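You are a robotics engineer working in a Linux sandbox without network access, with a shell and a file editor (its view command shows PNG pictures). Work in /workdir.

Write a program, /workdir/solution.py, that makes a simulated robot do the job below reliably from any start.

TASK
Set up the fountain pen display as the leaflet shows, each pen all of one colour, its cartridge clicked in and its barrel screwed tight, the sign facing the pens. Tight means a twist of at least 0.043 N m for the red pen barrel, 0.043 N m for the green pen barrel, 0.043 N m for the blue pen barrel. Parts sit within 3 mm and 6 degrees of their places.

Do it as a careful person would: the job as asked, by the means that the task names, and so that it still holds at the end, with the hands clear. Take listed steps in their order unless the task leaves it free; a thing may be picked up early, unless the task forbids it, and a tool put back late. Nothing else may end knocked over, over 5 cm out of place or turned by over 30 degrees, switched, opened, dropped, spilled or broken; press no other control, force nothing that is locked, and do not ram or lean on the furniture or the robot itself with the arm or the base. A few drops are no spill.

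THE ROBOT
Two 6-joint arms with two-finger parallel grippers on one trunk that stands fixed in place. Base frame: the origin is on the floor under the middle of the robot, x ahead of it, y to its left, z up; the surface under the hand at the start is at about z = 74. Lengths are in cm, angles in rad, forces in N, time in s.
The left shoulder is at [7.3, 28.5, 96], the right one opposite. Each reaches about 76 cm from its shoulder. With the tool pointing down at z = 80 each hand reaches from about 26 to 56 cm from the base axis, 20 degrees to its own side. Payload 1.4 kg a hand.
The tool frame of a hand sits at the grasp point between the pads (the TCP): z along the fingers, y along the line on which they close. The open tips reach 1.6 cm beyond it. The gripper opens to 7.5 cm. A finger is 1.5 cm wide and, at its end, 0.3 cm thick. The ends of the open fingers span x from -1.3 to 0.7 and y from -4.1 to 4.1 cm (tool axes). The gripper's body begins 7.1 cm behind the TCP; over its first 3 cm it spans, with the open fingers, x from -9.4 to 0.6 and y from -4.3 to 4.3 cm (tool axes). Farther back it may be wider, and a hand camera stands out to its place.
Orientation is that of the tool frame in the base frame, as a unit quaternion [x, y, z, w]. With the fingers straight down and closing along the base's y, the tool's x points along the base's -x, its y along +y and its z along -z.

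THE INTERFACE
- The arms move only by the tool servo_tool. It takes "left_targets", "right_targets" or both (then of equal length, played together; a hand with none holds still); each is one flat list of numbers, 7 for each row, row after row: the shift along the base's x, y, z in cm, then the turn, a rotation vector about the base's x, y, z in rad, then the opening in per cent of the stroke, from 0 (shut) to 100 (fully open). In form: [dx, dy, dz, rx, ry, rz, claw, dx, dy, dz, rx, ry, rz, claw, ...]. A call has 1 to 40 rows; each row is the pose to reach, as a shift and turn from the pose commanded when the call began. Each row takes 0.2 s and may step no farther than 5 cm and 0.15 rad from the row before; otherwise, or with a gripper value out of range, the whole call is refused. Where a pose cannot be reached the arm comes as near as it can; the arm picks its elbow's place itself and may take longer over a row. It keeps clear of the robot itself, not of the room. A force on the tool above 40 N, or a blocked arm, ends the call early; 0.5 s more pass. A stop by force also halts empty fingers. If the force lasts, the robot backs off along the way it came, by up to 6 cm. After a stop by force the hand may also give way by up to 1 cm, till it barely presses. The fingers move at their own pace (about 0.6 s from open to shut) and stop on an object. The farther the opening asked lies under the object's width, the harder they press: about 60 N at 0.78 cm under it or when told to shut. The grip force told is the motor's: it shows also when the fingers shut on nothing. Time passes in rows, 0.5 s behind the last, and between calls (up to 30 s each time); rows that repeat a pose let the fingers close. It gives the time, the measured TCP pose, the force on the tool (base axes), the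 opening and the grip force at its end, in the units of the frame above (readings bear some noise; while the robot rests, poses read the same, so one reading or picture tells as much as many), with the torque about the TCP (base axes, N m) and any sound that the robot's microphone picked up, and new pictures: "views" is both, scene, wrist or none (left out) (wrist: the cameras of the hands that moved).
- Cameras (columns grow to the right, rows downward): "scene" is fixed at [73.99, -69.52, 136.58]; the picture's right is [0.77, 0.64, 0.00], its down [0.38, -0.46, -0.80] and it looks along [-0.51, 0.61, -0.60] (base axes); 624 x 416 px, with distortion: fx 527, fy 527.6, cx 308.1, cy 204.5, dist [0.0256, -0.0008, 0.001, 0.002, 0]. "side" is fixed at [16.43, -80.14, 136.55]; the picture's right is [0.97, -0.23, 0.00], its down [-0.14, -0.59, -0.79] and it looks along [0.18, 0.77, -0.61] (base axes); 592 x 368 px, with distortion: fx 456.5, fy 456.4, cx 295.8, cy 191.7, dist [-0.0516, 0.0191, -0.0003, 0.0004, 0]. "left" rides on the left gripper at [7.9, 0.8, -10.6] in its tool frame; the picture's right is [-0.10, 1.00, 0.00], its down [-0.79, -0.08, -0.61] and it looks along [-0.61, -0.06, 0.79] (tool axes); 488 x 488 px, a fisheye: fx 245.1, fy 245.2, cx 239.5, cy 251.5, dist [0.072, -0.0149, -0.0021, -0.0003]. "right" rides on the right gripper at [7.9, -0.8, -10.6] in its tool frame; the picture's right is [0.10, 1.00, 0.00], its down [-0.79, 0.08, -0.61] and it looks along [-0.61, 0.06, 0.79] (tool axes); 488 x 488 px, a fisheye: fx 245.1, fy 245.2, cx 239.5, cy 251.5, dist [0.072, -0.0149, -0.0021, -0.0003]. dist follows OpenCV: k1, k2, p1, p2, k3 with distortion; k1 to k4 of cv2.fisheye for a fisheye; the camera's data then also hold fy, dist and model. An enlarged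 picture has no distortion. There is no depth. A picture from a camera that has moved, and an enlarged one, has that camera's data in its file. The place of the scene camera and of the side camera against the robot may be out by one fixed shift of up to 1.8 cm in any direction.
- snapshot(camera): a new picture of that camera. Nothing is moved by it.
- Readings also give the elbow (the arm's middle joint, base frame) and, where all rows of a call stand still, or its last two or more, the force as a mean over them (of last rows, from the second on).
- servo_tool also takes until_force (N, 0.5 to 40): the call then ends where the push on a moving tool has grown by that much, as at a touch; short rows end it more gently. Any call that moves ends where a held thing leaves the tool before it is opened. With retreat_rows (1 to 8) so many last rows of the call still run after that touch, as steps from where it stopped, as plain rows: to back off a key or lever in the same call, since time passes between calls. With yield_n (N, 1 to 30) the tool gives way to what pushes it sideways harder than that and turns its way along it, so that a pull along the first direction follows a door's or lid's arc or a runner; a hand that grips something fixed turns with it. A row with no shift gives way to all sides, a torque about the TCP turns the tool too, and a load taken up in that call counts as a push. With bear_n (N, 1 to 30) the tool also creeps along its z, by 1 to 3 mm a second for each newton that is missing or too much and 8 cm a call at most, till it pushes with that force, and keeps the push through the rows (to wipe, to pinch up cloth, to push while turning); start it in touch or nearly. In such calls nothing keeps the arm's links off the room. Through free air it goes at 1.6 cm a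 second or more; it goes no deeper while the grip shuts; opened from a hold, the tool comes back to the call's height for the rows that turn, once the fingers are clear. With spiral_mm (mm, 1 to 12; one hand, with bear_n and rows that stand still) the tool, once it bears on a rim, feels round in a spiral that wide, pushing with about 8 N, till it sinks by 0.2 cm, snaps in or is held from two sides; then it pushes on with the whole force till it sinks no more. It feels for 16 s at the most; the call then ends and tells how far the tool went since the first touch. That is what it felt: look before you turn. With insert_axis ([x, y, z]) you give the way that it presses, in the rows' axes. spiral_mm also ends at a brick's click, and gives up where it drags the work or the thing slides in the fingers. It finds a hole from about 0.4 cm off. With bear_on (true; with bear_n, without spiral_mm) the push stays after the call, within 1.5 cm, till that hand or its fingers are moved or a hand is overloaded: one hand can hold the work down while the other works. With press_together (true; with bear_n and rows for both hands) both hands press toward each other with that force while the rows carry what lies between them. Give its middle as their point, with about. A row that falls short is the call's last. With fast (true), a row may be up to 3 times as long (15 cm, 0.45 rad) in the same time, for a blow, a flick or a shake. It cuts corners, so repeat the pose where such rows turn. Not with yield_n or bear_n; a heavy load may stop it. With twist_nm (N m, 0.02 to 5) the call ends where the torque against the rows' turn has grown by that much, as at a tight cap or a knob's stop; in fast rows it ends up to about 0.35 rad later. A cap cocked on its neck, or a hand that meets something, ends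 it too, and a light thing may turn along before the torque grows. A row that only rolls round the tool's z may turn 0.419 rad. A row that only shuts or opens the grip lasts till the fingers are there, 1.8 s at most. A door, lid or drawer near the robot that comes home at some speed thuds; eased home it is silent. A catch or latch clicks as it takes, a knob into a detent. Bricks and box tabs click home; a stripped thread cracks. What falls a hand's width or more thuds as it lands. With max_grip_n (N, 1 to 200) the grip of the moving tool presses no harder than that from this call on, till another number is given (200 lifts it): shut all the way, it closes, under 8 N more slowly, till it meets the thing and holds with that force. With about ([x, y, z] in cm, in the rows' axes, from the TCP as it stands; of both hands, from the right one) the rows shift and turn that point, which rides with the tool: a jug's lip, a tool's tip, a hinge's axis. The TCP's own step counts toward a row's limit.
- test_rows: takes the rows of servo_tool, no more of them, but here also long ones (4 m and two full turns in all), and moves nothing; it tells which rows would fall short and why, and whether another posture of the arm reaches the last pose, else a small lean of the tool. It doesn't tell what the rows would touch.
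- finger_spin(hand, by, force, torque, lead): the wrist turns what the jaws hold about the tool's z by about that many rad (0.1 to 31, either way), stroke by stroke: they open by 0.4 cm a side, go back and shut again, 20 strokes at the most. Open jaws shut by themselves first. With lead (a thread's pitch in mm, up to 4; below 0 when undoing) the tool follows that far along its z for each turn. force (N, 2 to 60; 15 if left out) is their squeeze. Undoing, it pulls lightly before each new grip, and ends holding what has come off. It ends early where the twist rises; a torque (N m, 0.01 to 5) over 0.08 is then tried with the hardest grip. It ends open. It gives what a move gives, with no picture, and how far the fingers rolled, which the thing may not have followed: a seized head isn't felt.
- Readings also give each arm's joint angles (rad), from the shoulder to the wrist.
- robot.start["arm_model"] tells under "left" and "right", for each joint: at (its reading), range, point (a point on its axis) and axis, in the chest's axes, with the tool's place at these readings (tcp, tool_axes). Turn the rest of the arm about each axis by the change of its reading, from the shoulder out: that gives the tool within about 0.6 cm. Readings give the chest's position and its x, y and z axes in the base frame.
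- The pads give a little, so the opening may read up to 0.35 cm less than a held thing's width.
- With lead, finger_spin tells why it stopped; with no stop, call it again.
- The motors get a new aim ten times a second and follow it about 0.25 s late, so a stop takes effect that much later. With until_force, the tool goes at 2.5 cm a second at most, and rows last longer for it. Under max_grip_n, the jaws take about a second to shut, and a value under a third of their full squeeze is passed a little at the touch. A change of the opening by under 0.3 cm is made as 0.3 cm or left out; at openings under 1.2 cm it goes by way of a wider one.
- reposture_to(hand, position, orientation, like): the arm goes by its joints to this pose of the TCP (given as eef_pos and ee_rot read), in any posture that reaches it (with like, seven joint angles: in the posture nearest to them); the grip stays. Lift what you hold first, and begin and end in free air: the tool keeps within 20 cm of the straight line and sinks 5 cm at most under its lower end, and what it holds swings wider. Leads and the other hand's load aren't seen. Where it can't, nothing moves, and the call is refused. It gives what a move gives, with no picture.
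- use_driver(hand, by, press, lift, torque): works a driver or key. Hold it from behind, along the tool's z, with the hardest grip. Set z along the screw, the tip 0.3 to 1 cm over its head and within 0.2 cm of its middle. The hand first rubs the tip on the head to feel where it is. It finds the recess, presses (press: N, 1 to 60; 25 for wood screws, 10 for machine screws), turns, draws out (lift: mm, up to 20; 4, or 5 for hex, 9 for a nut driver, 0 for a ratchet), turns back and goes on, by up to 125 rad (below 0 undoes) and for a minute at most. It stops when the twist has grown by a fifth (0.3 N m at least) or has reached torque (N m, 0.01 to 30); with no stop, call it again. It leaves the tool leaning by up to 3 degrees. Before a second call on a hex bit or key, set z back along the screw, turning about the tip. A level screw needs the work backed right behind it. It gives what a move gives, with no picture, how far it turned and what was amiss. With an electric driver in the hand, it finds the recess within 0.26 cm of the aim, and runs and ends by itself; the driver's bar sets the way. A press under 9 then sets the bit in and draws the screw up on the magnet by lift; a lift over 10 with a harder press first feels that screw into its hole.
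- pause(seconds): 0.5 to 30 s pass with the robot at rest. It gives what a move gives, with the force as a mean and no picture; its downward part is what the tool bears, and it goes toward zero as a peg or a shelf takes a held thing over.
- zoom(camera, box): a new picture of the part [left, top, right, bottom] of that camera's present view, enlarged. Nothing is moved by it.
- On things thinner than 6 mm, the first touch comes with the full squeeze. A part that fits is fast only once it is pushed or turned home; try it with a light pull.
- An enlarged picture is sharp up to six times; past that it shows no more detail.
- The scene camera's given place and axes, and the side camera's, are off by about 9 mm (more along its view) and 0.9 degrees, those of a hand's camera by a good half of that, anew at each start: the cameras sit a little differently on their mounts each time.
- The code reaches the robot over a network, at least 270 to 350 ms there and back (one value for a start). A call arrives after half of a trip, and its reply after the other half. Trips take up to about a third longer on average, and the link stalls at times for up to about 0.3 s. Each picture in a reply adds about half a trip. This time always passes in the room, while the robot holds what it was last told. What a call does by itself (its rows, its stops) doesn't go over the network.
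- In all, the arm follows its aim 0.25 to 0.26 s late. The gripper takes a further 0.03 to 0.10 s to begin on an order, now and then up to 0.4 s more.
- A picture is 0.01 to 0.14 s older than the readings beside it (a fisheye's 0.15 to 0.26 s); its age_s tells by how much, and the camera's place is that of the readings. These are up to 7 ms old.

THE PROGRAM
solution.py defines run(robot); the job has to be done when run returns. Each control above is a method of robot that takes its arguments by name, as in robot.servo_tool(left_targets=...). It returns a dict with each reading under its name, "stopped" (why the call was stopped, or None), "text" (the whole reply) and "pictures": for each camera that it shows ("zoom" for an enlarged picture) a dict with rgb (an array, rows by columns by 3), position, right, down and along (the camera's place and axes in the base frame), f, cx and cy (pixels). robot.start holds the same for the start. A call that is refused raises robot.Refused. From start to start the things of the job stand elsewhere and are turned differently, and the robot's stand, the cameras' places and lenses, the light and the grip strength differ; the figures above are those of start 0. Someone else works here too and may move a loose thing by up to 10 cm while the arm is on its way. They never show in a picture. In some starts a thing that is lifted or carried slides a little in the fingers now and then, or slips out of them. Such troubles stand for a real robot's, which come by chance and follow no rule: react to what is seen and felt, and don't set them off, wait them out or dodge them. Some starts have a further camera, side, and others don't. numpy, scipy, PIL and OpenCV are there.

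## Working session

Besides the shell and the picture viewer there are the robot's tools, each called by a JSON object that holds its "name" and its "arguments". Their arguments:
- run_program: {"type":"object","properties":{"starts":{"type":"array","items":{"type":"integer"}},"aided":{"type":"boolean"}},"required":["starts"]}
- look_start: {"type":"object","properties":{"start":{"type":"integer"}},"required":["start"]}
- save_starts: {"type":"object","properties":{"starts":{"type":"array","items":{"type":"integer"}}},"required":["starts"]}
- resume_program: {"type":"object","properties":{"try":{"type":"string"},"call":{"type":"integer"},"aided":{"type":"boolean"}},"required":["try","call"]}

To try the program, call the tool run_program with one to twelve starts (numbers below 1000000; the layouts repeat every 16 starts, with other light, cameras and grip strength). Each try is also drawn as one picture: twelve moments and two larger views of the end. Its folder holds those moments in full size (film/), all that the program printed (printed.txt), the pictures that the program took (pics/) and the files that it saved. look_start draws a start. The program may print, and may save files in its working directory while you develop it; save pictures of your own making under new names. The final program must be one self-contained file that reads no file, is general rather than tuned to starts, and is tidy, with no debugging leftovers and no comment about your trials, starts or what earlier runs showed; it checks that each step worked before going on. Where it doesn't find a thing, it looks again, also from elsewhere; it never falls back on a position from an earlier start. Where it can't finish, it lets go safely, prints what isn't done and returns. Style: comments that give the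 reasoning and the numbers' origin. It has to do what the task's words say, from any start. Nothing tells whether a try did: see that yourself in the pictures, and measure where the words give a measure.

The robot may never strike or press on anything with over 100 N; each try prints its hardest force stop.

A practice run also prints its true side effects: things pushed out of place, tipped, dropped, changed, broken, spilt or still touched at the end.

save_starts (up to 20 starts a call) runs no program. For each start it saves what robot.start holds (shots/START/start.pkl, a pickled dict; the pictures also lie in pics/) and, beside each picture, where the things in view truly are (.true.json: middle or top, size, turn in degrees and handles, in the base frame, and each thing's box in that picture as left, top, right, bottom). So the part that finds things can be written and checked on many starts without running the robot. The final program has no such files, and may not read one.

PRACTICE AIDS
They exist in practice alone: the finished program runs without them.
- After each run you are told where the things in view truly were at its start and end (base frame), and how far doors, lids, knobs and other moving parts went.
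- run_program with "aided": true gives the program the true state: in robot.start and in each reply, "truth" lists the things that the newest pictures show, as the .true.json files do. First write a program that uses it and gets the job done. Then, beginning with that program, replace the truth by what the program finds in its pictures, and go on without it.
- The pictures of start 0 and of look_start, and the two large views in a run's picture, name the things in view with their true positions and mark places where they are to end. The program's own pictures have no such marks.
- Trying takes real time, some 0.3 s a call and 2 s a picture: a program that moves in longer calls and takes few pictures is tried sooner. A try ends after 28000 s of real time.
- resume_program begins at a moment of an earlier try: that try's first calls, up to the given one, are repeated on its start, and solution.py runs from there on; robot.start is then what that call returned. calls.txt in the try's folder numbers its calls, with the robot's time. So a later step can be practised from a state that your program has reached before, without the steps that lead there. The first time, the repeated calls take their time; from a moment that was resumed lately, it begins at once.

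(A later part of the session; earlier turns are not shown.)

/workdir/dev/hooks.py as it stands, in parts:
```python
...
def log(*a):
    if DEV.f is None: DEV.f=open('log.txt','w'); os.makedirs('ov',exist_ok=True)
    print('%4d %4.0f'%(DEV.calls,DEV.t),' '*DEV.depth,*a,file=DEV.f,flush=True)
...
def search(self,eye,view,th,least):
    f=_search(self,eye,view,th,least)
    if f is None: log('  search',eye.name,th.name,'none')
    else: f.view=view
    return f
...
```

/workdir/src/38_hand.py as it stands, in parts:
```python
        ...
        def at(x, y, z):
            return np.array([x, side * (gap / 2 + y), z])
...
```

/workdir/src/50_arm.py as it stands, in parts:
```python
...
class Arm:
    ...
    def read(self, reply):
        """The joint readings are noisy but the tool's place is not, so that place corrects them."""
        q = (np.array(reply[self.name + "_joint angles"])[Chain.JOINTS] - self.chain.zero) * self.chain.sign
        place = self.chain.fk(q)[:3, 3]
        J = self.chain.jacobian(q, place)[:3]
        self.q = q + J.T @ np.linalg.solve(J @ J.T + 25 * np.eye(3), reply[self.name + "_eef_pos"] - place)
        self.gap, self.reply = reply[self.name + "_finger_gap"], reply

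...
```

```bash
cd /workdir && for s in 0 4 5 8 9 10; do echo "== $s"; grep -h 'OFF\|TROUBLE\|CHECKPOINT\|!!' runs/026_start$s/log.txt | sed 's/  */ /g' | cut -c1-130 | grep -v 'heard: snap' ; done
```

```text
== 0
 59 114 CHECKPOINT 0 59
 111 209 OFF blue nib unit aside 0.02 height 0.00 lean 0.3
 111 209 CHECKPOINT 1 111
 183 330 OFF green nib unit aside 0.01 height 0.00 lean 0.3
 183 330 CHECKPOINT 2 183
 196 361 !! test_rows None right hand would fall short: row 21, 22, 23, 24, 25, 26, 27, 28, 29, 30, 31, 32, 33 (row 21: joint 6 at
 199 366 !! test_rows None right hand would fall short: row 31, 32, 33, 34 (row 31: joint 4 at its end (1 is at the shoulder); sho
 238 430 OFF red nib unit aside 0.01 height -0.00 lean 0.1
 238 430 CHECKPOINT 3 238
 276 495 OFF blue cartridge aside 0.01 height -0.03 lean 0.4
 276 495 CHECKPOINT 4 276
 312 552 OFF green cartridge aside 0.04 height -0.01 lean 0.4
 312 552 CHECKPOINT 5 312
 343 606 OFF red cartridge aside 0.04 height -0.02 lean 0.4
 343 606 CHECKPOINT 6 343
 377 665 OFF blue barrel aside 0.42 height 0.61 lean 3.5
 377 665 TROUBLE the blue barrel does not sit right
 429 744 OFF blue barrel aside 0.36 height -0.39 lean 4.3
 429 744 TROUBLE the blue barrel does not sit right
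 520 1004 OFF blue barrel aside 0.08 height -0.28 lean 0.7
 520 1004 CHECKPOINT 7 520
 553 1062 OFF green barrel aside 0.03 height 0.02 lean 0.1
 638 1367 TROUBLE the green barrel does not get tight
 673 1460 OFF green barrel aside 0.03 height -0.27 lean 0.2
 673 1460 CHECKPOINT 8 673
 705 1511 OFF red barrel aside 0.04 height 0.01 lean 0.0
 762 1717 !! servo_tool stopped in row 32 (right hand): the held thing left the tool; the commanded pose is now the measured one s
 762 1717 TROUBLE the right arm did not get there: stopped in row 32 (right hand): the held thing left the tool; the commanded pos
 803 1835 OFF red barrel aside 0.01 height -0.28 lean 0.1
 803 1835 CHECKPOINT 9 803
 847 1907 OFF sign aside 0.26 height -0.21 lean 3.3
 847 1907 CHECKPOINT 10 847
 853 1916 TROUBLE the bottle is not where it was
 906 2019 OFF bottle aside 0.07 height -0.10 lean 0.9
 906 2019 CHECKPOINT 11 906
== 4
 51 90 CHECKPOINT 0 51
 74 138 TROUBLE the right hand shut to 0.00 cm on the green nib unit
 128 224 OFF green nib unit aside 0.01 height -0.00 lean 0.1
 128 224 CHECKPOINT 1 128
 193 328 OFF blue nib unit aside 0.01 height -0.00 lean 0.3
 193 328 CHECKPOINT 2 193
 205 364 !! test_rows None right hand would fall short: row 10, 11, 12, 13, 14, 15, 16, 17, 18, 19, 20, 21, 22, 23, 24 (row 10: jo
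 212 380 TROUBLE the right arm cannot reach along its way
 222 405 !! test_rows None right hand would fall short: row 21, 22, 23, 24, 25, 26, 27, 28, 29, 30, 31, 32, 33, 34, 35, 36 (row 21
 268 480 OFF red nib unit aside 0.02 height -0.01 lean 0.6
 268 480 CHECKPOINT 3 268
 316 548 OFF green cartridge aside 0.01 height 0.01 lean 0.3
 316 548 CHECKPOINT 4 316
 355 605 OFF blue cartridge aside 0.03 height -0.01 lean 1.1
 355 605 CHECKPOINT 5 355
 410 688 TROUBLE the red cartridge does not go into its place
 441 724 OFF red cartridge aside 0.04 height -0.03 lean 0.5
 441 724 CHECKPOINT 6 441
 494 807 OFF green barrel aside 0.07 height -0.01 lean 0.9
 618 1163 TROUBLE the green barrel does not get tight
 715 1471 !! servo_tool stopped in row 27 (right hand): the held thing left the tool; the commanded pose is now the measured one s
 715 1471 TROUBLE the right arm did not get there: stopped in row 27 (right hand): the held thing left the tool; the commanded pos
 771 1610 OFF green barrel aside 0.48 height -0.00 lean 2.2
 771 1610 TROUBLE the green barrel does not sit right
 870 1782 TROUBLE the green barrel does not go into its place
 875 1798 !! servo_tool None heard: thud
 876 1801 !! servo_tool None heard: thud
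 928 1919 TROUBLE cannot find the green barrel
 957 1984 TROUBLE cannot find the green barrel
 957 1984 CHECKPOINT 7 957
== 5
 51 96 CHECKPOINT 0 51
 107 203 OFF green nib unit aside 0.03 height 0.01 lean 0.2
 107 203 CHECKPOINT 1 107
 122 247 !! test_rows None right hand would fall short: row 15, 16, 17, 18, 19, 20, 21 (row 15: joint 6 at its end (1 is at the sh
 169 323 OFF blue nib unit aside 0.05 height 0.01 lean 0.1
 169 323 CHECKPOINT 2 169
 235 437 OFF red nib unit aside 0.03 height -0.00 lean 0.7
 235 437 CHECKPOINT 3 235
 275 504 OFF green cartridge aside 0.03 height -0.02 lean 0.5
 275 504 CHECKPOINT 4 275
 323 579 OFF blue cartridge aside 0.01 height -0.03 lean 0.7
 323 579 CHECKPOINT 5 323
 365 643 OFF red cartridge aside 0.03 height -0.02 lean 0.3
 365 643 CHECKPOINT 6 365
 412 722 OFF green barrel aside 0.32 height -0.21 lean 0.3
 412 722 TROUBLE the green barrel does not sit right
 445 790 TROUBLE the left arm cannot reach along its way
 470 848 !! test_rows None right hand would fall short: row 20, 21, 22, 23, 24, 25, 26, 27, 28, 29, 30, 31, 32, 33, 34, 35, 36, 37
 512 939 TROUBLE the right arm cannot reach along its way
 541 1011 TROUBLE the hands find no place to pass the green barrel
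 603 1141 TROUBLE the left arm cannot reach along its way
 632 1189 TROUBLE the green barrel is not where it was
 632 1189 CHECKPOINT 7 632
== 8
 45 78 CHECKPOINT 0 45
 102 178 OFF green nib unit aside 0.02 height -0.01 lean 0.2
 102 178 CHECKPOINT 1 102
 158 285 OFF blue nib unit aside 0.01 height -0.01 lean 0.3
 158 285 CHECKPOINT 2 158
 174 324 !! test_rows None right hand would fall short: row 21, 22, 23, 24, 25, 26, 27, 28, 29 (row 21: joint 6 at its end (1 is a
 177 329 !! test_rows None right hand would fall short: row 24, 25, 26, 27, 28, 29, 30, 31, 32 (row 24: joint 6 at its end (1 is a
 180 332 !! test_rows None right hand would fall short: row 25, 26, 27, 28, 29, 30, 31, 32, 33, 34, 35, 36, 37 (row 25: joint 4 at
 183 335 !! test_rows None right hand would fall short: row 25, 26, 27, 28, 29, 30, 31, 32 (row 25: joint 6 at its end (1 is at th
 227 415 OFF red nib unit aside 0.01 height -0.01 lean 0.3
 227 415 CHECKPOINT 3 227
 258 472 OFF green cartridge aside 0.03 height -0.01 lean 1.3
 258 472 CHECKPOINT 4 258
 295 533 OFF blue cartridge aside 0.04 height -0.02 lean 0.2
 295 533 CHECKPOINT 5 295
 325 586 OFF red cartridge aside 0.02 height -0.02 lean 0.3
 325 586 CHECKPOINT 6 325
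 355 642 OFF green barrel aside 0.02 height -0.00 lean 0.2
 378 706 OFF green barrel aside 0.14 height -0.09 lean 1.5
 378 706 CHECKPOINT 7 378
 434 804 OFF blue barrel aside 0.21 height -0.45 lean 1.8
 494 1012 !! servo_tool stopped in row 26 (right hand): the held thing left the tool; the commanded pose is now the measured one s
 494 1012 TROUBLE the right arm did not get there: stopped in row 26 (right hand): the held thing left the tool; the commanded pos
 513 1055 !! servo_tool stopped in row 22 (right hand): the held thing left the tool; the commanded pose is now the measured one s
 513 1055 TROUBLE the right arm did not get there: stopped in row 22 (right hand): the held thing left the tool; the commanded pos
 690 1495 TROUBLE the blue barrel does not get tight
 835 1908 TROUBLE the blue barrel does not get tight
 990 2313 TROUBLE the blue barrel does not get tight
1024 2400 OFF blue barrel aside 0.01 height -0.28 lean 0.2
1024 2400 CHECKPOINT 8 1024
1067 2478 OFF red barrel aside 0.04 height 0.01 lean 0.2
1176 2824 TROUBLE the red barrel does not get tight
1216 2913 OFF red barrel aside 0.01 height -0.30 lean 0.1
1216 2913 CHECKPOINT 9 1216
1269 3014 OFF sign aside 0.05 height -0.22 lean 0.1
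1269 3014 CHECKPOINT 10 1269
1309 3085 OFF bottle aside 0.07 height -0.12 lean 0.8
1309 3085 CHECKPOINT 11 1309
== 9
 44 88 CHECKPOINT 0 44
 97 184 OFF blue nib unit aside 0.01 height -0.00 lean 0.1
 97 184 CHECKPOINT 1 97
 157 293 OFF green nib unit aside 0.02 height -0.01 lean 0.4
 157 293 CHECKPOINT 2 157
 214 404 OFF red nib unit aside 0.02 height -0.00 lean 0.4
 214 404 CHECKPOINT 3 214
 274 502 OFF blue cartridge aside 0.01 height -0.00 lean 0.5
 274 502 CHECKPOINT 4 274
 318 562 OFF green cartridge aside 0.01 height -0.00 lean 0.7
 318 562 CHECKPOINT 5 318
 366 634 OFF red cartridge aside 0.01 height -0.22 lean 0.4
 366 634 CHECKPOINT 6 366
 431 747 TROUBLE the blue barrel does not go into its place
 469 804 OFF blue barrel aside 0.04 height 0.01 lean 0.1
 543 1061 OFF blue barrel aside 0.06 height -0.27 lean 0.2
 543 1061 CHECKPOINT 7 543
 582 1132 OFF green barrel aside 0.09 height -0.02 lean 0.4
 667 1438 TROUBLE the green barrel does not get tight
 766 1767 TROUBLE the green barrel does not get tight
 797 1848 OFF green barrel aside 0.16 height -0.24 lean 1.9
 797 1848 CHECKPOINT 8 797
 839 1921 OFF red barrel aside 0.05 height -0.00 lean 0.4
 897 2124 OFF red barrel aside 0.04 height -0.26 lean 0.2
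 897 2124 CHECKPOINT 9 897
 933 2183 OFF sign aside 0.01 height -0.22 lean 0.3
 933 2183 CHECKPOINT 10 933
 947 2218 TROUBLE the stand is not where it was
 985 2277 OFF bottle aside 0.10 height -0.12 lean 2.5
 985 2277 CHECKPOINT 11 985
== 10
 43 75 CHECKPOINT 0 43
 117 203 OFF red nib unit aside 0.00 height -0.01 lean 0.3
 117 203 CHECKPOINT 1 117
 129 232 !! test_rows None right hand would fall short: row 20, 21, 22, 23, 24, 25, 26, 27, 28, 29, 30, 31, 32, 33, 34, 35, 36 (ro
 132 238 !! test_rows None right hand would fall short: row 27, 28, 29, 30, 31, 32, 33, 34, 35, 36 (row 27: joint 4 at its end (1 
 135 241 !! test_rows None right hand would fall short: row 23, 24, 25, 26, 27, 28 (row 23: joint 6 at its end (1 is at the should
 188 322 OFF green nib unit aside 0.01 height -0.01 lean 0.3
 188 322 CHECKPOINT 2 188
 206 364 !! test_rows None right hand would fall short: row 18, 19, 20, 21, 22 (row 18: joint 6 at its end (1 is at the shoulder);
 256 438 OFF blue nib unit aside 0.02 height -0.00 lean 0.3
 256 438 CHECKPOINT 3 256
 298 502 OFF red cartridge aside 0.01 height -0.02 lean 0.2
 298 502 CHECKPOINT 4 298
 346 582 OFF green cartridge aside 0.01 height -0.02 lean 1.6
 346 582 CHECKPOINT 5 346
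 389 641 OFF blue cartridge aside 0.03 height -0.02 lean 0.1
 389 641 CHECKPOINT 6 389
 432 706 OFF red barrel aside 0.02 height 0.01 lean 0.1
 500 936 !! servo_tool stopped in row 27 (left hand): the held thing left the tool; the commanded pose is now the measured one sto
 500 936 TROUBLE the left arm did not get there: stopped in row 27 (left hand): the held thing left the tool; the commanded pose i
 625 1280 TROUBLE the red barrel does not get tight
 650 1350 !! servo_tool stopped in row 19 (left hand): the held thing left the tool; the commanded pose is now the measured one st
 650 1350 TROUBLE the left arm did not get there: stopped in row 19 (left hand): the held thing left the tool; the commanded pose 
 735 1503 OFF red barrel aside 0.08 height -0.28 lean 1.2
 762 1597 !! servo_tool stopped in row 18 (left hand): the held thing left the tool; the commanded pose is now the measured one st
 762 1597 TROUBLE the left arm did not get there: stopped in row 18 (left hand): the held thing left the tool; the commanded pose 
 812 1736 !! servo_tool stopped in row 22 (right hand): the held thing left the tool; the commanded pose is now the measured one s
 812 1736 TROUBLE the right arm did not get there: stopped in row 22 (right hand): the held thing left the tool; the commanded pos
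 850 1836 OFF red barrel aside 0.02 height -0.29 lean 0.4
 850 1836 CHECKPOINT 7 850
 920 1949 TROUBLE the green barrel does not go into its place
 974 2025 TROUBLE the green barrel does not go into its place
1034 2141 TROUBLE the right arm cannot reach along its way
1119 2293 TROUBLE the green barrel does not go into its place
1124 2310 !! servo_tool None heard: thud
1125 2313 !! servo_tool None heard: thud
1187 2486 TROUBLE cannot find the green barrel
1222 2584 TROUBLE cannot find the green barrel
1222 2584 CHECKPOINT 8 1222
```

```bash
cd /workdir && for s in 0 8 9 10; do echo "== $s"; grep -h 'twist\|> screw\|TROUBLE' runs/026_start$s/log.txt | awk '/screw/{printf "\n%s %s %s %s %s: ",$1,$3,$4,$5,$6; f=1} /twist/{if(f){printf "idle %s |",$6; f=0}; printf " %d@%s",$4*1000,$8} /TROUBLE/{printf " T"}'; echo; done
```

```text
== 0
 T T
435 > screw blue barrel: idle 1.949 | 821@0 -742@110 -971@220 -580@330 -402@440 702@550 -920@660 -965@770 -1361@880 -1623@990 -920@1100 -1321@1210 927@1320 1493@1430
553 > screw green barrel: idle 0.339 | -897@0 333@150 -305@300 -389@450 408@600 -868@750 484@900 -45@1050 -604@1200 -490@1350 -408@1500 -999@1650 -995@1800 -117@1950 -621@2100 T
644 > screw green barrel: idle 0.105 | 39@0 74@140 307@280
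705 > screw red barrel: idle 1.021 | -983@0 -94@150 -912@300 -619@450 -1424@600 -998@750 -553@900 -534@1050 -708@1200 T
769 > screw red barrel: idle 0.534 | 255@0 6@150 71@300 884@450 T
== 8

355 > screw green barrel: idle 1.948 | 1198@0 1850@110
434 > screw blue barrel: idle 4.715 | -9895@0 -7951@130 -3152@260 -2249@390 -7059@520 -3045@650 -608@780 -2387@910 -4930@1040 813@1170 T
501 > screw blue barrel:  T
520 > screw blue barrel: idle 2.187 | -877@0 -1488@70 -640@140 -1857@210 -666@280 -1189@350 -1681@420 -1197@490 -844@560 -1099@630 -1227@700 -636@770 178@840 -2157@910 -1289@980 -1508@1050 -2281@1120 -1512@1190 -402@1260 -1202@1330 -2048@1400 -1784@1470 -1255@1540 -2080@1610 -274@1680 154@1750 -1271@1820 -711@1890 -236@1960 -387@2030 -969@2100 T
725 > screw blue barrel: idle 7.369 | 113@0 -1926@110 -2161@220 -2971@330 -1831@440 -1365@550 -2191@660 -1259@770 -825@880 -2536@990 -1610@1100 -2104@1210 -1925@1320 -3767@1430 -1004@1540 -1878@1650 -2368@1760 -1826@1870 -1168@1980 -3581@2090 T
840 > screw blue barrel: idle 9.518 | -2475@0 -4065@80 -6201@160 -4899@240 -5247@320 -3022@400 -1937@480 -4018@560 -6554@640 -6557@720 -4091@800 -1895@880 -1864@960 -2796@1040 -5751@1120 -5000@1200 -6365@1280 -6136@1360 -2319@1440 -5448@1520 -1710@1600 -789@1680 -5575@1760 -4558@1840 -4110@1920 -1576@2000 -2690@2080 -6369@2160 T
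996 > screw blue barrel: idle 1.804 | 637@0 2801@100
1067 > screw red barrel: idle 3.751 | -194@0 -1556@110 -1828@220 -1645@330 -1146@440 -2927@550 -1575@660 -1928@770 -1920@880 -1309@990 -3318@1100 -1908@1210 -1959@1320 -2209@1430 -2500@1540 -1874@1650 -1832@1760 -1321@1870 -2252@1980 -2051@2090 T
1182 > screw red barrel: idle 2.584 | -1123@0 -335@85 2271@170 298@255
== 9
 T
469 > screw blue barrel: idle -0.288 | -924@0 -40@150 224@300 -1071@450 -1283@600 -871@750 93@900 -1026@1050 -84@1200 -1067@1350 457@1500 146@1650
582 > screw green barrel: idle 0.231 | -999@0 -1374@150 -1190@300 -1091@450 -1087@600 -1572@750 -1115@900 -1539@1050 -811@1200 -1558@1350 -1971@1500 -1075@1650 -1006@1800 -488@1950 -748@2100 T
672 > screw green barrel: idle 1.293 | -2035@0 -1301@130 197@260 -3061@390 -3118@520 -1833@650 -1893@780 -1532@910 -4190@1040 -1213@1170 -977@1300 -4508@1430 -899@1560 -2932@1690 -1353@1820 -2399@1950 -2951@2080 T
773 > screw green barrel: idle -0.293 | 362@0 408@140
839 > screw red barrel: idle -0.319 | 241@0 4@150 108@300 -632@450 -221@600 217@750 45@900 508@1050 410@1200 T
== 10

432 > screw red barrel: idle 4.686 | 1012@0 -3730@130 -3672@260 -2081@390 -2064@520 -1530@650 457@780 -2194@910 -3514@1040 -2088@1170 -3561@1300 T
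507 > screw red barrel: idle 3.797 | -1682@0 275@100 -1579@200 -620@300 -611@400 -1686@500 -1546@600 -1705@700 -2011@800 -1489@900 -673@1000 -1875@1100 -288@1200 -2186@1300 -1901@1400 -1047@1500 -3594@1600 -1326@1700 -2301@1800 -429@1900 -1274@2000 -936@2100 T
630 > screw red barrel: idle 6.449 | 746@0 -2727@85 T
735 > screw red barrel: idle 23.630 | -7937@0 -16230@145 -3405@290 T
769 > screw red barrel: idle 9.856 | -3302@0 -3756@95 -8481@190 -7442@285 -4464@380 -4405@475 T
820 > screw red barrel: idle 3.055 | -3772@0 924@110 355@220 T T T T T T
```

```bash
cd /workdir && cat dev/m3.py; dev/L 026_start0 '^ 705 ' | awk '$1<=803' | grep -v 'sees\|roll' | cut -c1-150 | head -100
```

```text
def main(robot):
    job=DEV.job=load('/workdir/runs/017_start0/cp_fetched.pkl',robot); w=job.world; L,R=w.arms; c=w.cartridges['red']; out=[]
    def shot(arm,th,T=None):
        v=w.picture(arm,th.corners(),0.6); w.see_fingers(arm,v); v._blurred={}
        out.append((th.name,inv(arm.camera())@th.pose(),v))
    def low(arm,th,dist,n,el=(5,30)):
        p=th.middle(); h,t,sl=grid(np.arange(-180,180,10)*DEG,np.arange(30,101,10)*DEG,(-0.4,-0.2,0,0.2))
        Rm=aimed(h,t); Rm=np.vstack([Rm,Rm@spin(2,1.57),Rm@spin(2,-1.57)]); sl=np.tile(sl,3); ray=unit(np.c_[sl,0*sl,0*sl+1])
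        Ts=placed(Rm,p-np.einsum('nij,nj->ni',Rm[:,:3,:3],arm.mount.value[:3,3]+dist*ray)); q,room=arm.solve(Ts)
        si=np.einsum('nij,nj->ni',Rm[:,:3,:3],ray); e=-np.arcsin(si@th.pose()[:3,2])/DEG
        ok=np.flatnonzero((room>0.05)&(e>el[0])&(e<el[1])); ok=ok[job.planner.clearance(arm,q[ok],arm.gap,job.planner.obstacles(),job.planner.load(arm))>1.8]
        ok=[k for k in ok[np.argsort(np.abs(e[ok]))] if not Boxes([b for o in w.known([th]) for b in o.placed_boxes()]).hide(p[None],p-dist*si[k],0.3)[0]]; done=[]
        for k in ok:
            if all(si[k]@d<0.85 for d in done) and len(done)<n:
                job.travel(arm,q[k]); done.append(si[k]); shot(arm,th); log('el',e[k])
    job.travel(R,R.solve(placed(aimed(1.0,40*DEG),(38,-2,96)))[0])
    low(L,c,17,2,(-12,12)); low(L,c,17,1,(-60,-30))
    job.park(L)
    low(R,w.barrels['green'],19,2,(5,40)); job.park(R)
    low(L,w.bottle,18,3,(5,45)); low(L,w.sign,24,1,(5,45))
    pickle.dump(out,open('shots.pkl','wb'))
/workdir/runs/026_start0
 705 1511 OFF red barrel aside 0.04 height 0.01 lean 0.0
 705 1511 > screw red barrel
 705 1511 > reach_for right red barrel grip(tilt 38 w 1.55 span 1.55 c 0.0) 2.95
 706 1517 right 16 rows at [42.8 -17.1 93.9] miss mm [0.5 0.6 -0] q [2 2 -4 0 2 2]
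 707 1517 > close_in right [0 0 1.6] 0.23
 708 1520 right 9 rows at [42.7 -16.9 90.9] miss mm [1.6 1.2 4.6] q [1 -5 -10 7 -4 0]
 710 1523 right 7 rows at [42.5 -17.2 90.6] miss mm [-0 -1 0.7] q [-2 -4 3 -1 0 -4]
 712 1526 right 9 rows at [42.5 -17.1 86.1] miss mm [-0.1 0.3 -0.3] q [1 -1 4 -6 1 1]
 713 1534 right 33 rows at [42.2 -15.9 85.9] miss mm [-1.6 0.9 -1.1] q [4 -6 14 -13 -1 -2]
 715 1541 right 28 rows at [42.6 -17.3 85.9] miss mm [-1.8 -0.8 -1.6] q [0 0 6 -1 4 3]
 716 1544 right grip (0, 15) -> gap 1.49 force 16.6
 717 1551 right 33 rows at [42.3 -15.9 85.7] miss mm [-0.5 1.6 -2.8] q [1 5 3 -9 -8 -7]
 718 1551 twist -0.983 idle 1.021 turned 0 told 0.01
 719 1553 right grip (2.95,) -> gap 2.90 force 0.1
 720 1560 right 28 rows at [42.7 -17.3 86] miss mm [-0.1 -0.7 -0.5] q [-1 -1 2 -2 2 1]
 721 1562 right grip (0, 15) -> gap 1.49 force 16.3
 722 1570 right 33 rows at [42.2 -16 85.8] miss mm [-1.4 0.4 -2.1] q [0 -3 12 -14 -8 -12]
 723 1570 twist -0.094 idle 1.021 turned 150 told 0.05
 724 1571 right grip (2.95,) -> gap 2.90 force 0.0
 725 1578 right 28 rows at [42.7 -17.2 86] miss mm [-0.2 -0.1 -0.7] q [-1 2 1 0 -1 -2]
 726 1581 right grip (0, 15) -> gap 1.49 force 15.9
 727 1588 right 33 rows at [42.2 -16 85.8] miss mm [-1 0.4 -2] q [0 2 3 -3 -7 -5]
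 728 1588 twist -0.912 idle 1.021 turned 300 told 0.05
 729 1590 right grip (2.95,) -> gap 3.00 force 0.1
 730 1596 right 28 rows at [42.7 -17.2 86] miss mm [-0.9 -0.2 -0.1] q [1 -2 3 0 2 1]
 731 1599 right grip (0, 15) -> gap 1.49 force 15.5
 732 1607 right 33 rows at [42.2 -16.1 85.8] miss mm [-0.7 -0.4 -1.9] q [-2 1 6 -7 -5 -10]
 733 1607 twist -0.619 idle 1.021 turned 450 told 0.0
 734 1608 right grip (2.95,) -> gap 2.90 force 0.1
 735 1615 right 28 rows at [42.8 -17.2 86] miss mm [0.5 0.2 -0.3] q [0 -3 6 -10 -1 3]
 736 1618 right grip (0, 15) -> gap 1.52 force 16.0
 737 1625 right 33 rows at [42.3 -16 85.9] miss mm [-0.6 -0.2 -1.3] q [-1 6 -5 5 -3 -10]
 738 1625 twist -1.424 idle 1.021 turned 600 told -0.01
 739 1627 right grip (2.95,) -> gap 2.90 force 0.2
 740 1633 right 28 rows at [42.7 -17.2 86.1] miss mm [-0.7 -0.3 0.4] q [0 -4 5 -2 0 0]
 741 1636 right grip (0, 15) -> gap 1.52 force 16.3
 742 1643 right 33 rows at [42.2 -16 85.9] miss mm [-1.5 -0.1 -1.4] q [2 3 2 1 -1 -9]
 743 1643 twist -0.998 idle 1.021 turned 750 told 0.03
 744 1645 right grip (2.95,) -> gap 2.90 force 0.0
 745 1652 right 28 rows at [42.8 -17.2 86.1] miss mm [0.8 -0.2 0.3] q [-1 7 -13 13 -1 -4]
 746 1654 right grip (0, 15) -> gap 1.52 force 16.9
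 747 1662 right 33 rows at [42.2 -16 85.9] miss mm [-1.5 -0.2 -1.3] q [1 -1 7 -5 -1 -12]
 748 1662 twist -0.553 idle 1.021 turned 900 told 0.0
 749 1664 right grip (2.95,) -> gap 2.90 force 0.0
 750 1670 right 28 rows at [42.8 -17.2 85.9] miss mm [0.1 0.3 -0.9] q [1 4 -2 1 0 -2]
 751 1673 right grip (0, 15) -> gap 1.52 force 16.7
 752 1680 right 33 rows at [42 -15.8 85.9] miss mm [-3.2 2.7 -0.9] q [5 -3 4 1 -14 -14]
 753 1680 twist -0.534 idle 1.021 turned 1050 told 0.08
 754 1682 right grip (2.95,) -> gap 2.97 force 0.0
 755 1689 right 28 rows at [42.8 -17.2 86.1] miss mm [0.4 0.1 0.7] q [1 -4 3 -5 2 3]
 756 1692 right grip (0, 17) -> gap 1.49 force 16.3
 757 1699 right 33 rows at [42 -15.8 85.9] miss mm [-3.2 2.4 -1.4] q [4 -1 3 1 -14 -14]
 758 1699 twist -0.708 idle 1.021 turned 1200 told 0.14
 759 1701 right grip (2.95,) -> gap 2.97 force 0.0
 760 1707 right 28 rows at [42.7 -17.2 86] miss mm [-0.9 -0.2 0.1] q [-2 -2 3 0 -5 1]
 761 1710 right grip (0, 19) -> gap 1.49 force 17.0
 762 1717 !! servo_tool stopped in row 32 (right hand): the held thing left the tool; the commanded pose is now the measured one stopped in row 32 (ri
 762 1717 TROUBLE the right arm did not get there: stopped in row 32 (right hand): the held thing left the tool; the commanded pose is now the measure
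 762 1717 > recover red barrel 1
 762 1717 > back_off right
 764 1720 right grip (1.2,) -> gap 1.19 force 0.1
 765 1723 right 11 rows at [41.4 -15.6 89.9] miss mm [-0.9 -0.1 -3.9] q [1 9 3 -2 0 1]
 765 1723 > follow_stand
 766 1723 > go_and_see right [42.64 -16.47 84.26]
 767 1728 right 16 rows at [43.1 -20.6 90.2] miss mm [1.3 -0.7 4.4] q [-2 -6 -10 9 -1 -4]
 768 1728 > recognise right <sol.View object at 0x7f99987b6030> stand
 769 1728 > install red barrel
 769 1728 > screw red barrel
 769 1728 > reach_for right red barrel grip(tilt 30 w 1.55 span 1.55 c 0.0) 2.95
 770 1738 right 30 rows at [42.5 -16.9 93.8] miss mm [-1.1 0.7 -1.9] q [4 6 -3 5 4 2]
 771 1738 > close_in right [0 0 1.6] 0.23
 772 1741 right 7 rows at [42.7 -17 90.7] miss mm [1.7 -0.3 2.4] q [-3 -6 0 -5 -2 -1]
 774 1744 right 8 rows at [42.6 -16.9 90.4] miss mm [0.1 0.4 0.6] q [3 0 -3 3 5 2]
 776 1748 right 10 rows at [42.6 -16.9 86] miss mm [-0.1 0.7 0.7] q [3 -2 -1 1 4 6]
 777 1755 right 33 rows at [42.4 -16.1 85.9] miss mm [-1.6 0.9 -2] q [1 -3 11 -10 -8 1]
 779 1762 right 28 rows at [42.3 -17 85.8] miss mm [-2.5 -0.7 -3] q [0 -3 16 -13 2 6]
 780 1765 right grip (0, 15) -> gap 1.49 force 16.3
 781 1773 right 33 rows at [42.3 -16 85.8] miss mm [-2.6 1.5 -2.6] q [1 -3 13 -13 -12 -20]
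 782 1773 twist 0.255 idle 0.534 turned 0 told 0.17
 783 1774 right grip (2.95,) -> gap 3.00 force 0.1
 784 1781 right 28 rows at [42.5 -17 86] miss mm [-0.5 -0.3 -0.6] q [-1 0 2 -1 0 0]
 785 1784 right grip (0, 15) -> gap 1.49 force 15.7
 786 1791 right 33 rows at [42.4 -16 85.9] miss mm [-1.8 1.4 -1.7] q [1 -1 7 -9 -9 -22]
 787 1791 twist 0.006 idle 0.534 turned 150 told 0.14
 788 1793 right grip (2.95,) -> gap 3.00 force 0.0
 789 1800 right 28 rows at [42.7 -16.9 86.1] miss mm [0.9 0.4 0.7] q [0 5 -10 8 -1 2]
 790 1802 right grip (0, 15) -> gap 1.49 force 15.5
 791 1810 right 33 rows at [42.4 -16 86] miss mm [-2.3 1.5 -1] q [1 -3 8 -6 -11 -20]
 792 1810 twist 0.071 idle 0.534 turned 300 told 0.15
 793 1812 right grip (2.95,) -> gap 3.00 force 0.0
 794 1818 right 28 rows at [42.6 -17 86] miss mm [0.2 -0.2 -0.7] q [-1 2 -1 0 -1 -5]
 795 1821 right grip (0, 15) -> gap 1.52 force 16.0
 796 1828 right 33 rows at [42.3 -16 85.9] miss mm [-2.8 1.7 -1.5] q [3 -12 23 -21 -8 -16]
 797 1828 twist 0.884 idle 0.534 turned 450 told 0.14
 798 1831 right 6 rows at [42.4 -15.9 86] miss mm [-1.5 2.9 -0.2] q [3 0 -1 3 -12 2]
 799 1832 right grip (2.95,) -> gap 3.00 force 0.1
 799 1832 > rise right red barrel
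 800 1835 right 11 rows at [42.2 -15.9 91.2] miss mm [-1.1 0.5 -2.8] q [3 2 8 -6 1 -1]
 800 1835 > inspect right red barrel
```

```bash
cd /workdir && cat > /tmp/tw.py <<'EOF'
import re,sys
for s in sys.argv[1:]:
    print('==',s); last=None; line=''
    L=open(f'/workdir/runs/026_start{s}/log.txt').read().split('\n')
    for i,l in enumerate(L):
        if '> screw' in l:
            g=re.search(r'reach_for (\w+).*tilt (-?\d+)',L[i+1]); print(line); line='%s %s %s t%s: '%(l.split()[0],l.split()[4],g and g[1][0],g and g[2])
        m=re.search(r'rows at.* q \[(.*)\]',l)
        if m: last=m[1].split()
        m=re.search(r'twist .* turned (\d+) told (\S+)',l)
        if m: line+=' %d/%s'%(round(100*float(m[2])),last[5].lstrip('-') if last[5][0]=='-' else '-'+last[5])
        if 'TROUBLE' in l: line+=' T'
        m=re.search(r'OFF \w+ barrel.*height (\S+)',l)
        if m: line+=' h'+m[1]
    print(line)
EOF
python /tmp/tw.py 0 4 8 9 10
```

```text
== 0
 h0.61 T h-0.39 T
435 blue l t38:  4/12 4/8 5/6 5/12 4/6 3/6 4/8 2/10 1/6 5/13 12/19 13/10 15/13 13/22 h-0.28 h0.02
553 green r t38:  5/-2 4/14 4/7 3/14 3/12 3/7 6/5 13/12 7/12 8/14 11/14 11/26 16/23 9/19 12/19 T
644 green r t30:  15/13 13/15 14/13 h-0.27 h0.01
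705 red r t38:  1/7 5/12 5/5 0/10 -1/10 3/9 0/12 8/14 14/14 T
769 red r t30:  17/20 14/22 15/20 14/16 h-0.28 T
== 4
 T T T h-0.01
494 green l t52:  4/5 2/4 5/1 2/-0 9/-3 7/1 5/1 4/-6 6/-0 6/-2 7/-0 11/7 15/15 15/12 20/13 15/15 21/23 21/18 23/8 16/17 21/24 20/20 20/17 T
625 green r t59:  15/8 11/13 16/15 15/4 11/18 12/11 11/10 12/10 18/14 16/8 13/6 14/19 9/4 16/15 20/13 18/17 T
722 green r t59:  12/19 10/24 11/19 14/22 13/19 9/19 9/24 h-0.00 T T T T
== 8
 h-0.00
355 green l t45:  5/8 3/10 h-0.09 h-0.45
434 blue r t52:  4/7 2/11 4/10 6/5 6/3 1/12 2/14 6/7 13/12 8/14 T
501 blue r t52:  T
520 blue l t38:  8/14 14/12 7/10 10/12 11/10 12/12 8/10 13/12 18/14 7/15 15/10 15/14 10/14 11/10 11/12 14/12 16/14 13/8 13/12 10/15 14/22 14/22 17/19 14/17 18/17 16/21 18/15 14/17 19/17 14/21 17/19 T
725 blue r t38:  15/18 7/2 11/15 11/9 15/18 10/18 11/15 17/22 17/18 8/8 20/18 15/16 14/20 10/15 15/22 15/20 15/16 18/16 20/20 17/20 T
840 blue r t52:  8/20 12/24 13/18 11/11 11/15 18/20 9/18 15/17 12/18 19/17 13/17 8/20 12/20 6/15 11/17 7/18 20/15 5/13 22/20 23/22 17/29 18/25 15/20 17/25 19/24 20/27 22/24 8/11 T
996 blue l t45:  13/13 14/20 h-0.28 h0.01
1067 red l t38:  3/2 3/5 3/7 2/10 3/5 4/6 2/5 4/3 0/12 8/17 12/16 13/19 14/17 16/14 14/25 17/23 21/21 17/21 18/21 20/21 T
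1182 red l t38:  12/9 11/16 16/23 12/14 h-0.30
== 9
 T h0.01
469 blue r t38:  1/6 3/8 3/15 3/5 1/-2 3/10 4/-2 6/6 3/15 2/15 10/18 8/11 h-0.27 h-0.02
582 green r t38:  2/4 4/7 3/9 -1/13 -2/7 4/6 2/7 8/9 5/16 9/11 9/4 6/7 9/9 9/14 7/11 T
672 green l t38:  10/13 12/13 10/15 10/15 11/15 7/17 12/15 10/17 11/15 9/15 8/22 12/11 10/15 17/18 20/20 18/22 16/22 T
773 green r t30:  18/18 13/18 h-0.24 h-0.00
839 red l t20:  5/5 3/5 1/7 4/2 3/10 2/7 -1/12 15/21 17/22 h-0.26 T
== 10
 h0.01
432 red l t38:  2/8 2/5 1/-2 4/-0 4/3 4/3 6/3 2/3 17/14 11/15 12/15 T
507 red l t30:  13/17 14/17 12/6 13/13 13/8 9/8 11/13 14/13 8/13 10/15 10/15 12/12 13/15 10/15 15/10 9/17 11/15 11/19 14/13 12/13 14/15 11/15 T
630 red l t45:  7/8 6/1 T h-0.28
735 red l t59:  1/-5 7/-0 6/2 T
769 red r t59:  6/13 6/19 8/13 8/13 13/19 11/10 T
820 red r t45:  6/2 5/11 5/9 h-0.29 T T T T T T
```

```bash
cd /workdir && dev/L 026_start0 'CHECKPOINT 6' | awk '$1<=377' | grep -v 'sees stand\|holder' | cut -c1-120 | tail -62; ls runs/026_start0/ov | awk -F_ '$1>=355 && $1<=377' | tr '\n' ' '; cat dev/mont.py
```

```text
 355 633 scene sees blue barrel 1.00/40 su 1.7 d [-0.7 -0.6 -0.4] r [-0 -0.2 -0]
 356 633 side roll -17.1
 356 633 side sees blue nib unit 0.84/78 su 1.3 d [0 -0 -0] r [0 0 0.3]
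 356 633 side sees blue cartridge 1.00/65 su 1.0 d [-0 -0 -0] r [-0 -0.1 0]
 356 633 side sees blue barrel 0.98/58 su 0.4 d [0 -0 0] r [0 -0 0]
 356 633 > peck_in right blue barrel 
 356 633 > close_in right [0 0 1.5] 0.12
 357 638 right 9 rows at [47 -5.7 90.5] miss mm [1.4 1.7 3.6] q [1 -1 -11 3 -2 -6]
 357 638 > sight right blue barrel True
 358 638 right sees blue nib unit 0.67/80 su 0.7 d [0 -0 0] r [0 -0 -0.1]
 358 638 right sees blue cartridge 0.89/54 su 1.1 d [0 0.1 -0] r [-0 -0.1 0]
 358 638 right sees blue barrel 0.86/60 su 0.9 d [-0 -0 0] r [-0 0 0]
 359 638 scene roll 16.4
 359 638 scene sees blue nib unit 0.93/78 su 0.4 d [-0 0 -0] r [-0 0 -0]
 359 638 scene sees blue cartridge 0.98/56 su 0.7 d [-0 -0 -0] r [0 -0 -0]
 359 638 scene sees blue barrel 1.00/36 su 1.0 d [-0.2 -0.1 -0.1] r [-0 -0 -0]
 360 638 side roll -17.0
 360 638 side sees blue nib unit 0.85/77 su 1.2 d [-0 -0 -0] r [0 0 0.3]
 360 638 side sees blue cartridge 1.00/59 su 0.6 d [-0 -0 0] r [-0 -0 -0]
 360 638 side sees blue barrel 0.98/50 su 1.0 d [-0 0 0.1] r [0 -0 0]
 360 638 > close_in right [0 0 1.3] 0.08
 361 643 right 8 rows at [47 -5.7 87.2] miss mm [1.1 0.7 1.6] q [0 4 -13 9 1 -1]
 361 643 > sight right blue barrel False
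 362 643 right roll 13.4
 362 643 right sees blue nib unit 0.89/68 su 0.6 d [0.3 -0.3 -1.5] r [0 1.9 0.1]
 362 643 right sees blue barrel 0.92/65 su 0.8 d [0.1 -2.6 0.7] r [-0.2 4.1 -0]
 363 646 right 9 rows at [46.9 -6 87.5] miss mm [0.1 0.6 0.7] q [0 -2 2 -3 -1 2]
 363 646 > sight right blue barrel False
 364 646 right sees blue nib unit 0.97/61 su 1.8 d [-0.3 1.1 -0.6] r [0.1 -1.5 0.3]
 364 646 right sees blue barrel 0.87/66 su 0.4 d [0 0.1 -0] r [-0 -0.1 0]
 365 649 right 7 rows at [46.5 -6.2 87.2] miss mm [-0.4 -1 -3.3] q [-3 5 5 -4 -3 -1]
 365 649 > sight right blue barrel False
 366 649 right sees blue nib unit 0.95/48 su 1.9 d [-0.1 -0.6 0.1] r [-0.2 0.3 0.2]
 366 649 right sees blue barrel 0.87/66 su 0.2 d [0 0 0] r [-0 -0 0]
 367 652 right 7 rows at [46.5 -6.1 87.4] miss mm [-0.9 0.3 -0.7] q [2 -3 8 -7 2 2]
 367 652 > sight right blue barrel False
 368 652 right sees blue nib unit 0.95/56 su 1.2 d [-0.2 -0 0.1] r [-0.1 -0.1 0.2]
 368 652 right sees blue barrel 0.90/66 su 0.1 d [-0 0 -0] r [-0 -0 0]
 369 655 right 6 rows at [46.7 -6.1 87] miss mm [0.4 0.2 2.3] q [1 0 -10 11 4 -1]
 370 657 right 4 rows at [46.5 -6.1 86.6] miss mm [-1.7 -0.2 -4.1] q [2 7 3 0 1 4]
 370 657 > press_in right blue barrel
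 370 657 > push_home right blue barrel
 371 658 right 4 rows at [46.5 -6.1 86.5] miss mm [0 0.2 -0.9] q [2 2 1 -2 4 3]
 372 660 right 4 rows at [46.5 -6.1 86.6] miss mm [0.5 0.2 1.2] q [0 -2 -1 0 2 0]
 372 660 > let_go right
 373 662 right grip (2.92,) -> gap 2.90 force 0.0
 373 662 > rise right blue barrel
 374 665 right 11 rows at [46.4 -6.2 91.6] miss mm [-1.1 -0.9 -5] q [2 7 6 -2 7 4]
 374 665 > inspect right blue barrel
 374 665 > sight right blue barrel True
 375 665 right sees blue nib unit 0.84/34 su 0.5 d [-0 -0 -0] r [-0 0 0]
 375 665 right sees blue barrel 0.97/89 su 1.6 d [0.2 -1.6 -0.1] r [0.4 0.9 0]
 376 665 scene roll 0.7
 376 665 scene sees blue nib unit 1.00/37 su 1.6 d [0.7 0.9 0.6] r [-0 0.2 -0]
 376 665 scene sees blue barrel 0.99/75 su 1.2 d [2 -3.1 -0.2] r [-0.2 -4.7 0]
 377 665 side roll -17.0
 377 665 side sees blue nib unit 0.79/53 su 1.8 d [0.1 -0 0] r [0 -0.1 0.4]
 377 665 side sees blue barrel 0.84/80 su 2.7 d [1 -0.1 -3.5] r [0.5 -0 0.7]
 377 665 OFF blue barrel aside 0.42 height 0.61 lean 3.5
 377 665 TROUBLE the blue barrel does not sit right
 377 665 > recover blue barrel 1
 377 665 > back_off right
0355_scene.jpg 0356_side.jpg 0358_right.jpg 0359_scene.jpg 0360_side.jpg 0362_right.jpg 0364_right.jpg 0366_right.jpg 0368_right.jpg 0375_right.jpg 0376_scene.jpg 0377_side.jpg import sys,cv2,numpy as np
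out=sys.argv[1]; cols=int(sys.argv[2]); fs=sys.argv[3:]
sc=1.0
if fs[0].startswith('x'): sc=float(fs[0][1:]); fs=fs[1:]
ims=[cv2.imread(f) for f in fs]
if sc!=1: ims=[cv2.resize(i,None,fx=sc,fy=sc,interpolation=cv2.INTER_AREA if sc<1 else cv2.INTER_CUBIC) for i in ims]
h=max(i.shape[0] for i in ims); w=max(i.shape[1] for i in ims)
rows=(len(ims)+cols-1)//cols
M=np.zeros((rows*h,cols*w,3),np.uint8)
for k,(i,f) in enumerate(zip(ims,fs)):
    cv2.putText(i,f.split('/')[-1][:-4],(3,12),0,0.45,(0,255,255),1)
    M[k//cols*h:k//cols*h+i.shape[0],k%cols*w:k%cols*w+i.shape[1]]=i
cv2.imwrite(out,M)
```

```bash
cd /workdir && cat > dev/V <<'EOF'
#!/bin/bash
# dev/V RUN cols scale n1 n2 ... : overlays by call number
d=$(ls -d /workdir/runs/$1* | tail -1); c=$2; s=$3; shift 3; fs=""
for n in "$@"; do fs="$fs $(ls $d/ov/$(printf %04d $n)_*)"; done
python /workdir/dev/mont.py /workdir/dev/a.png $c x$s $fs
EOF
chmod +x dev/V; dev/V 026_start0 3 0.8 358 362 368 359 376 377
```

```text
(no output)
```

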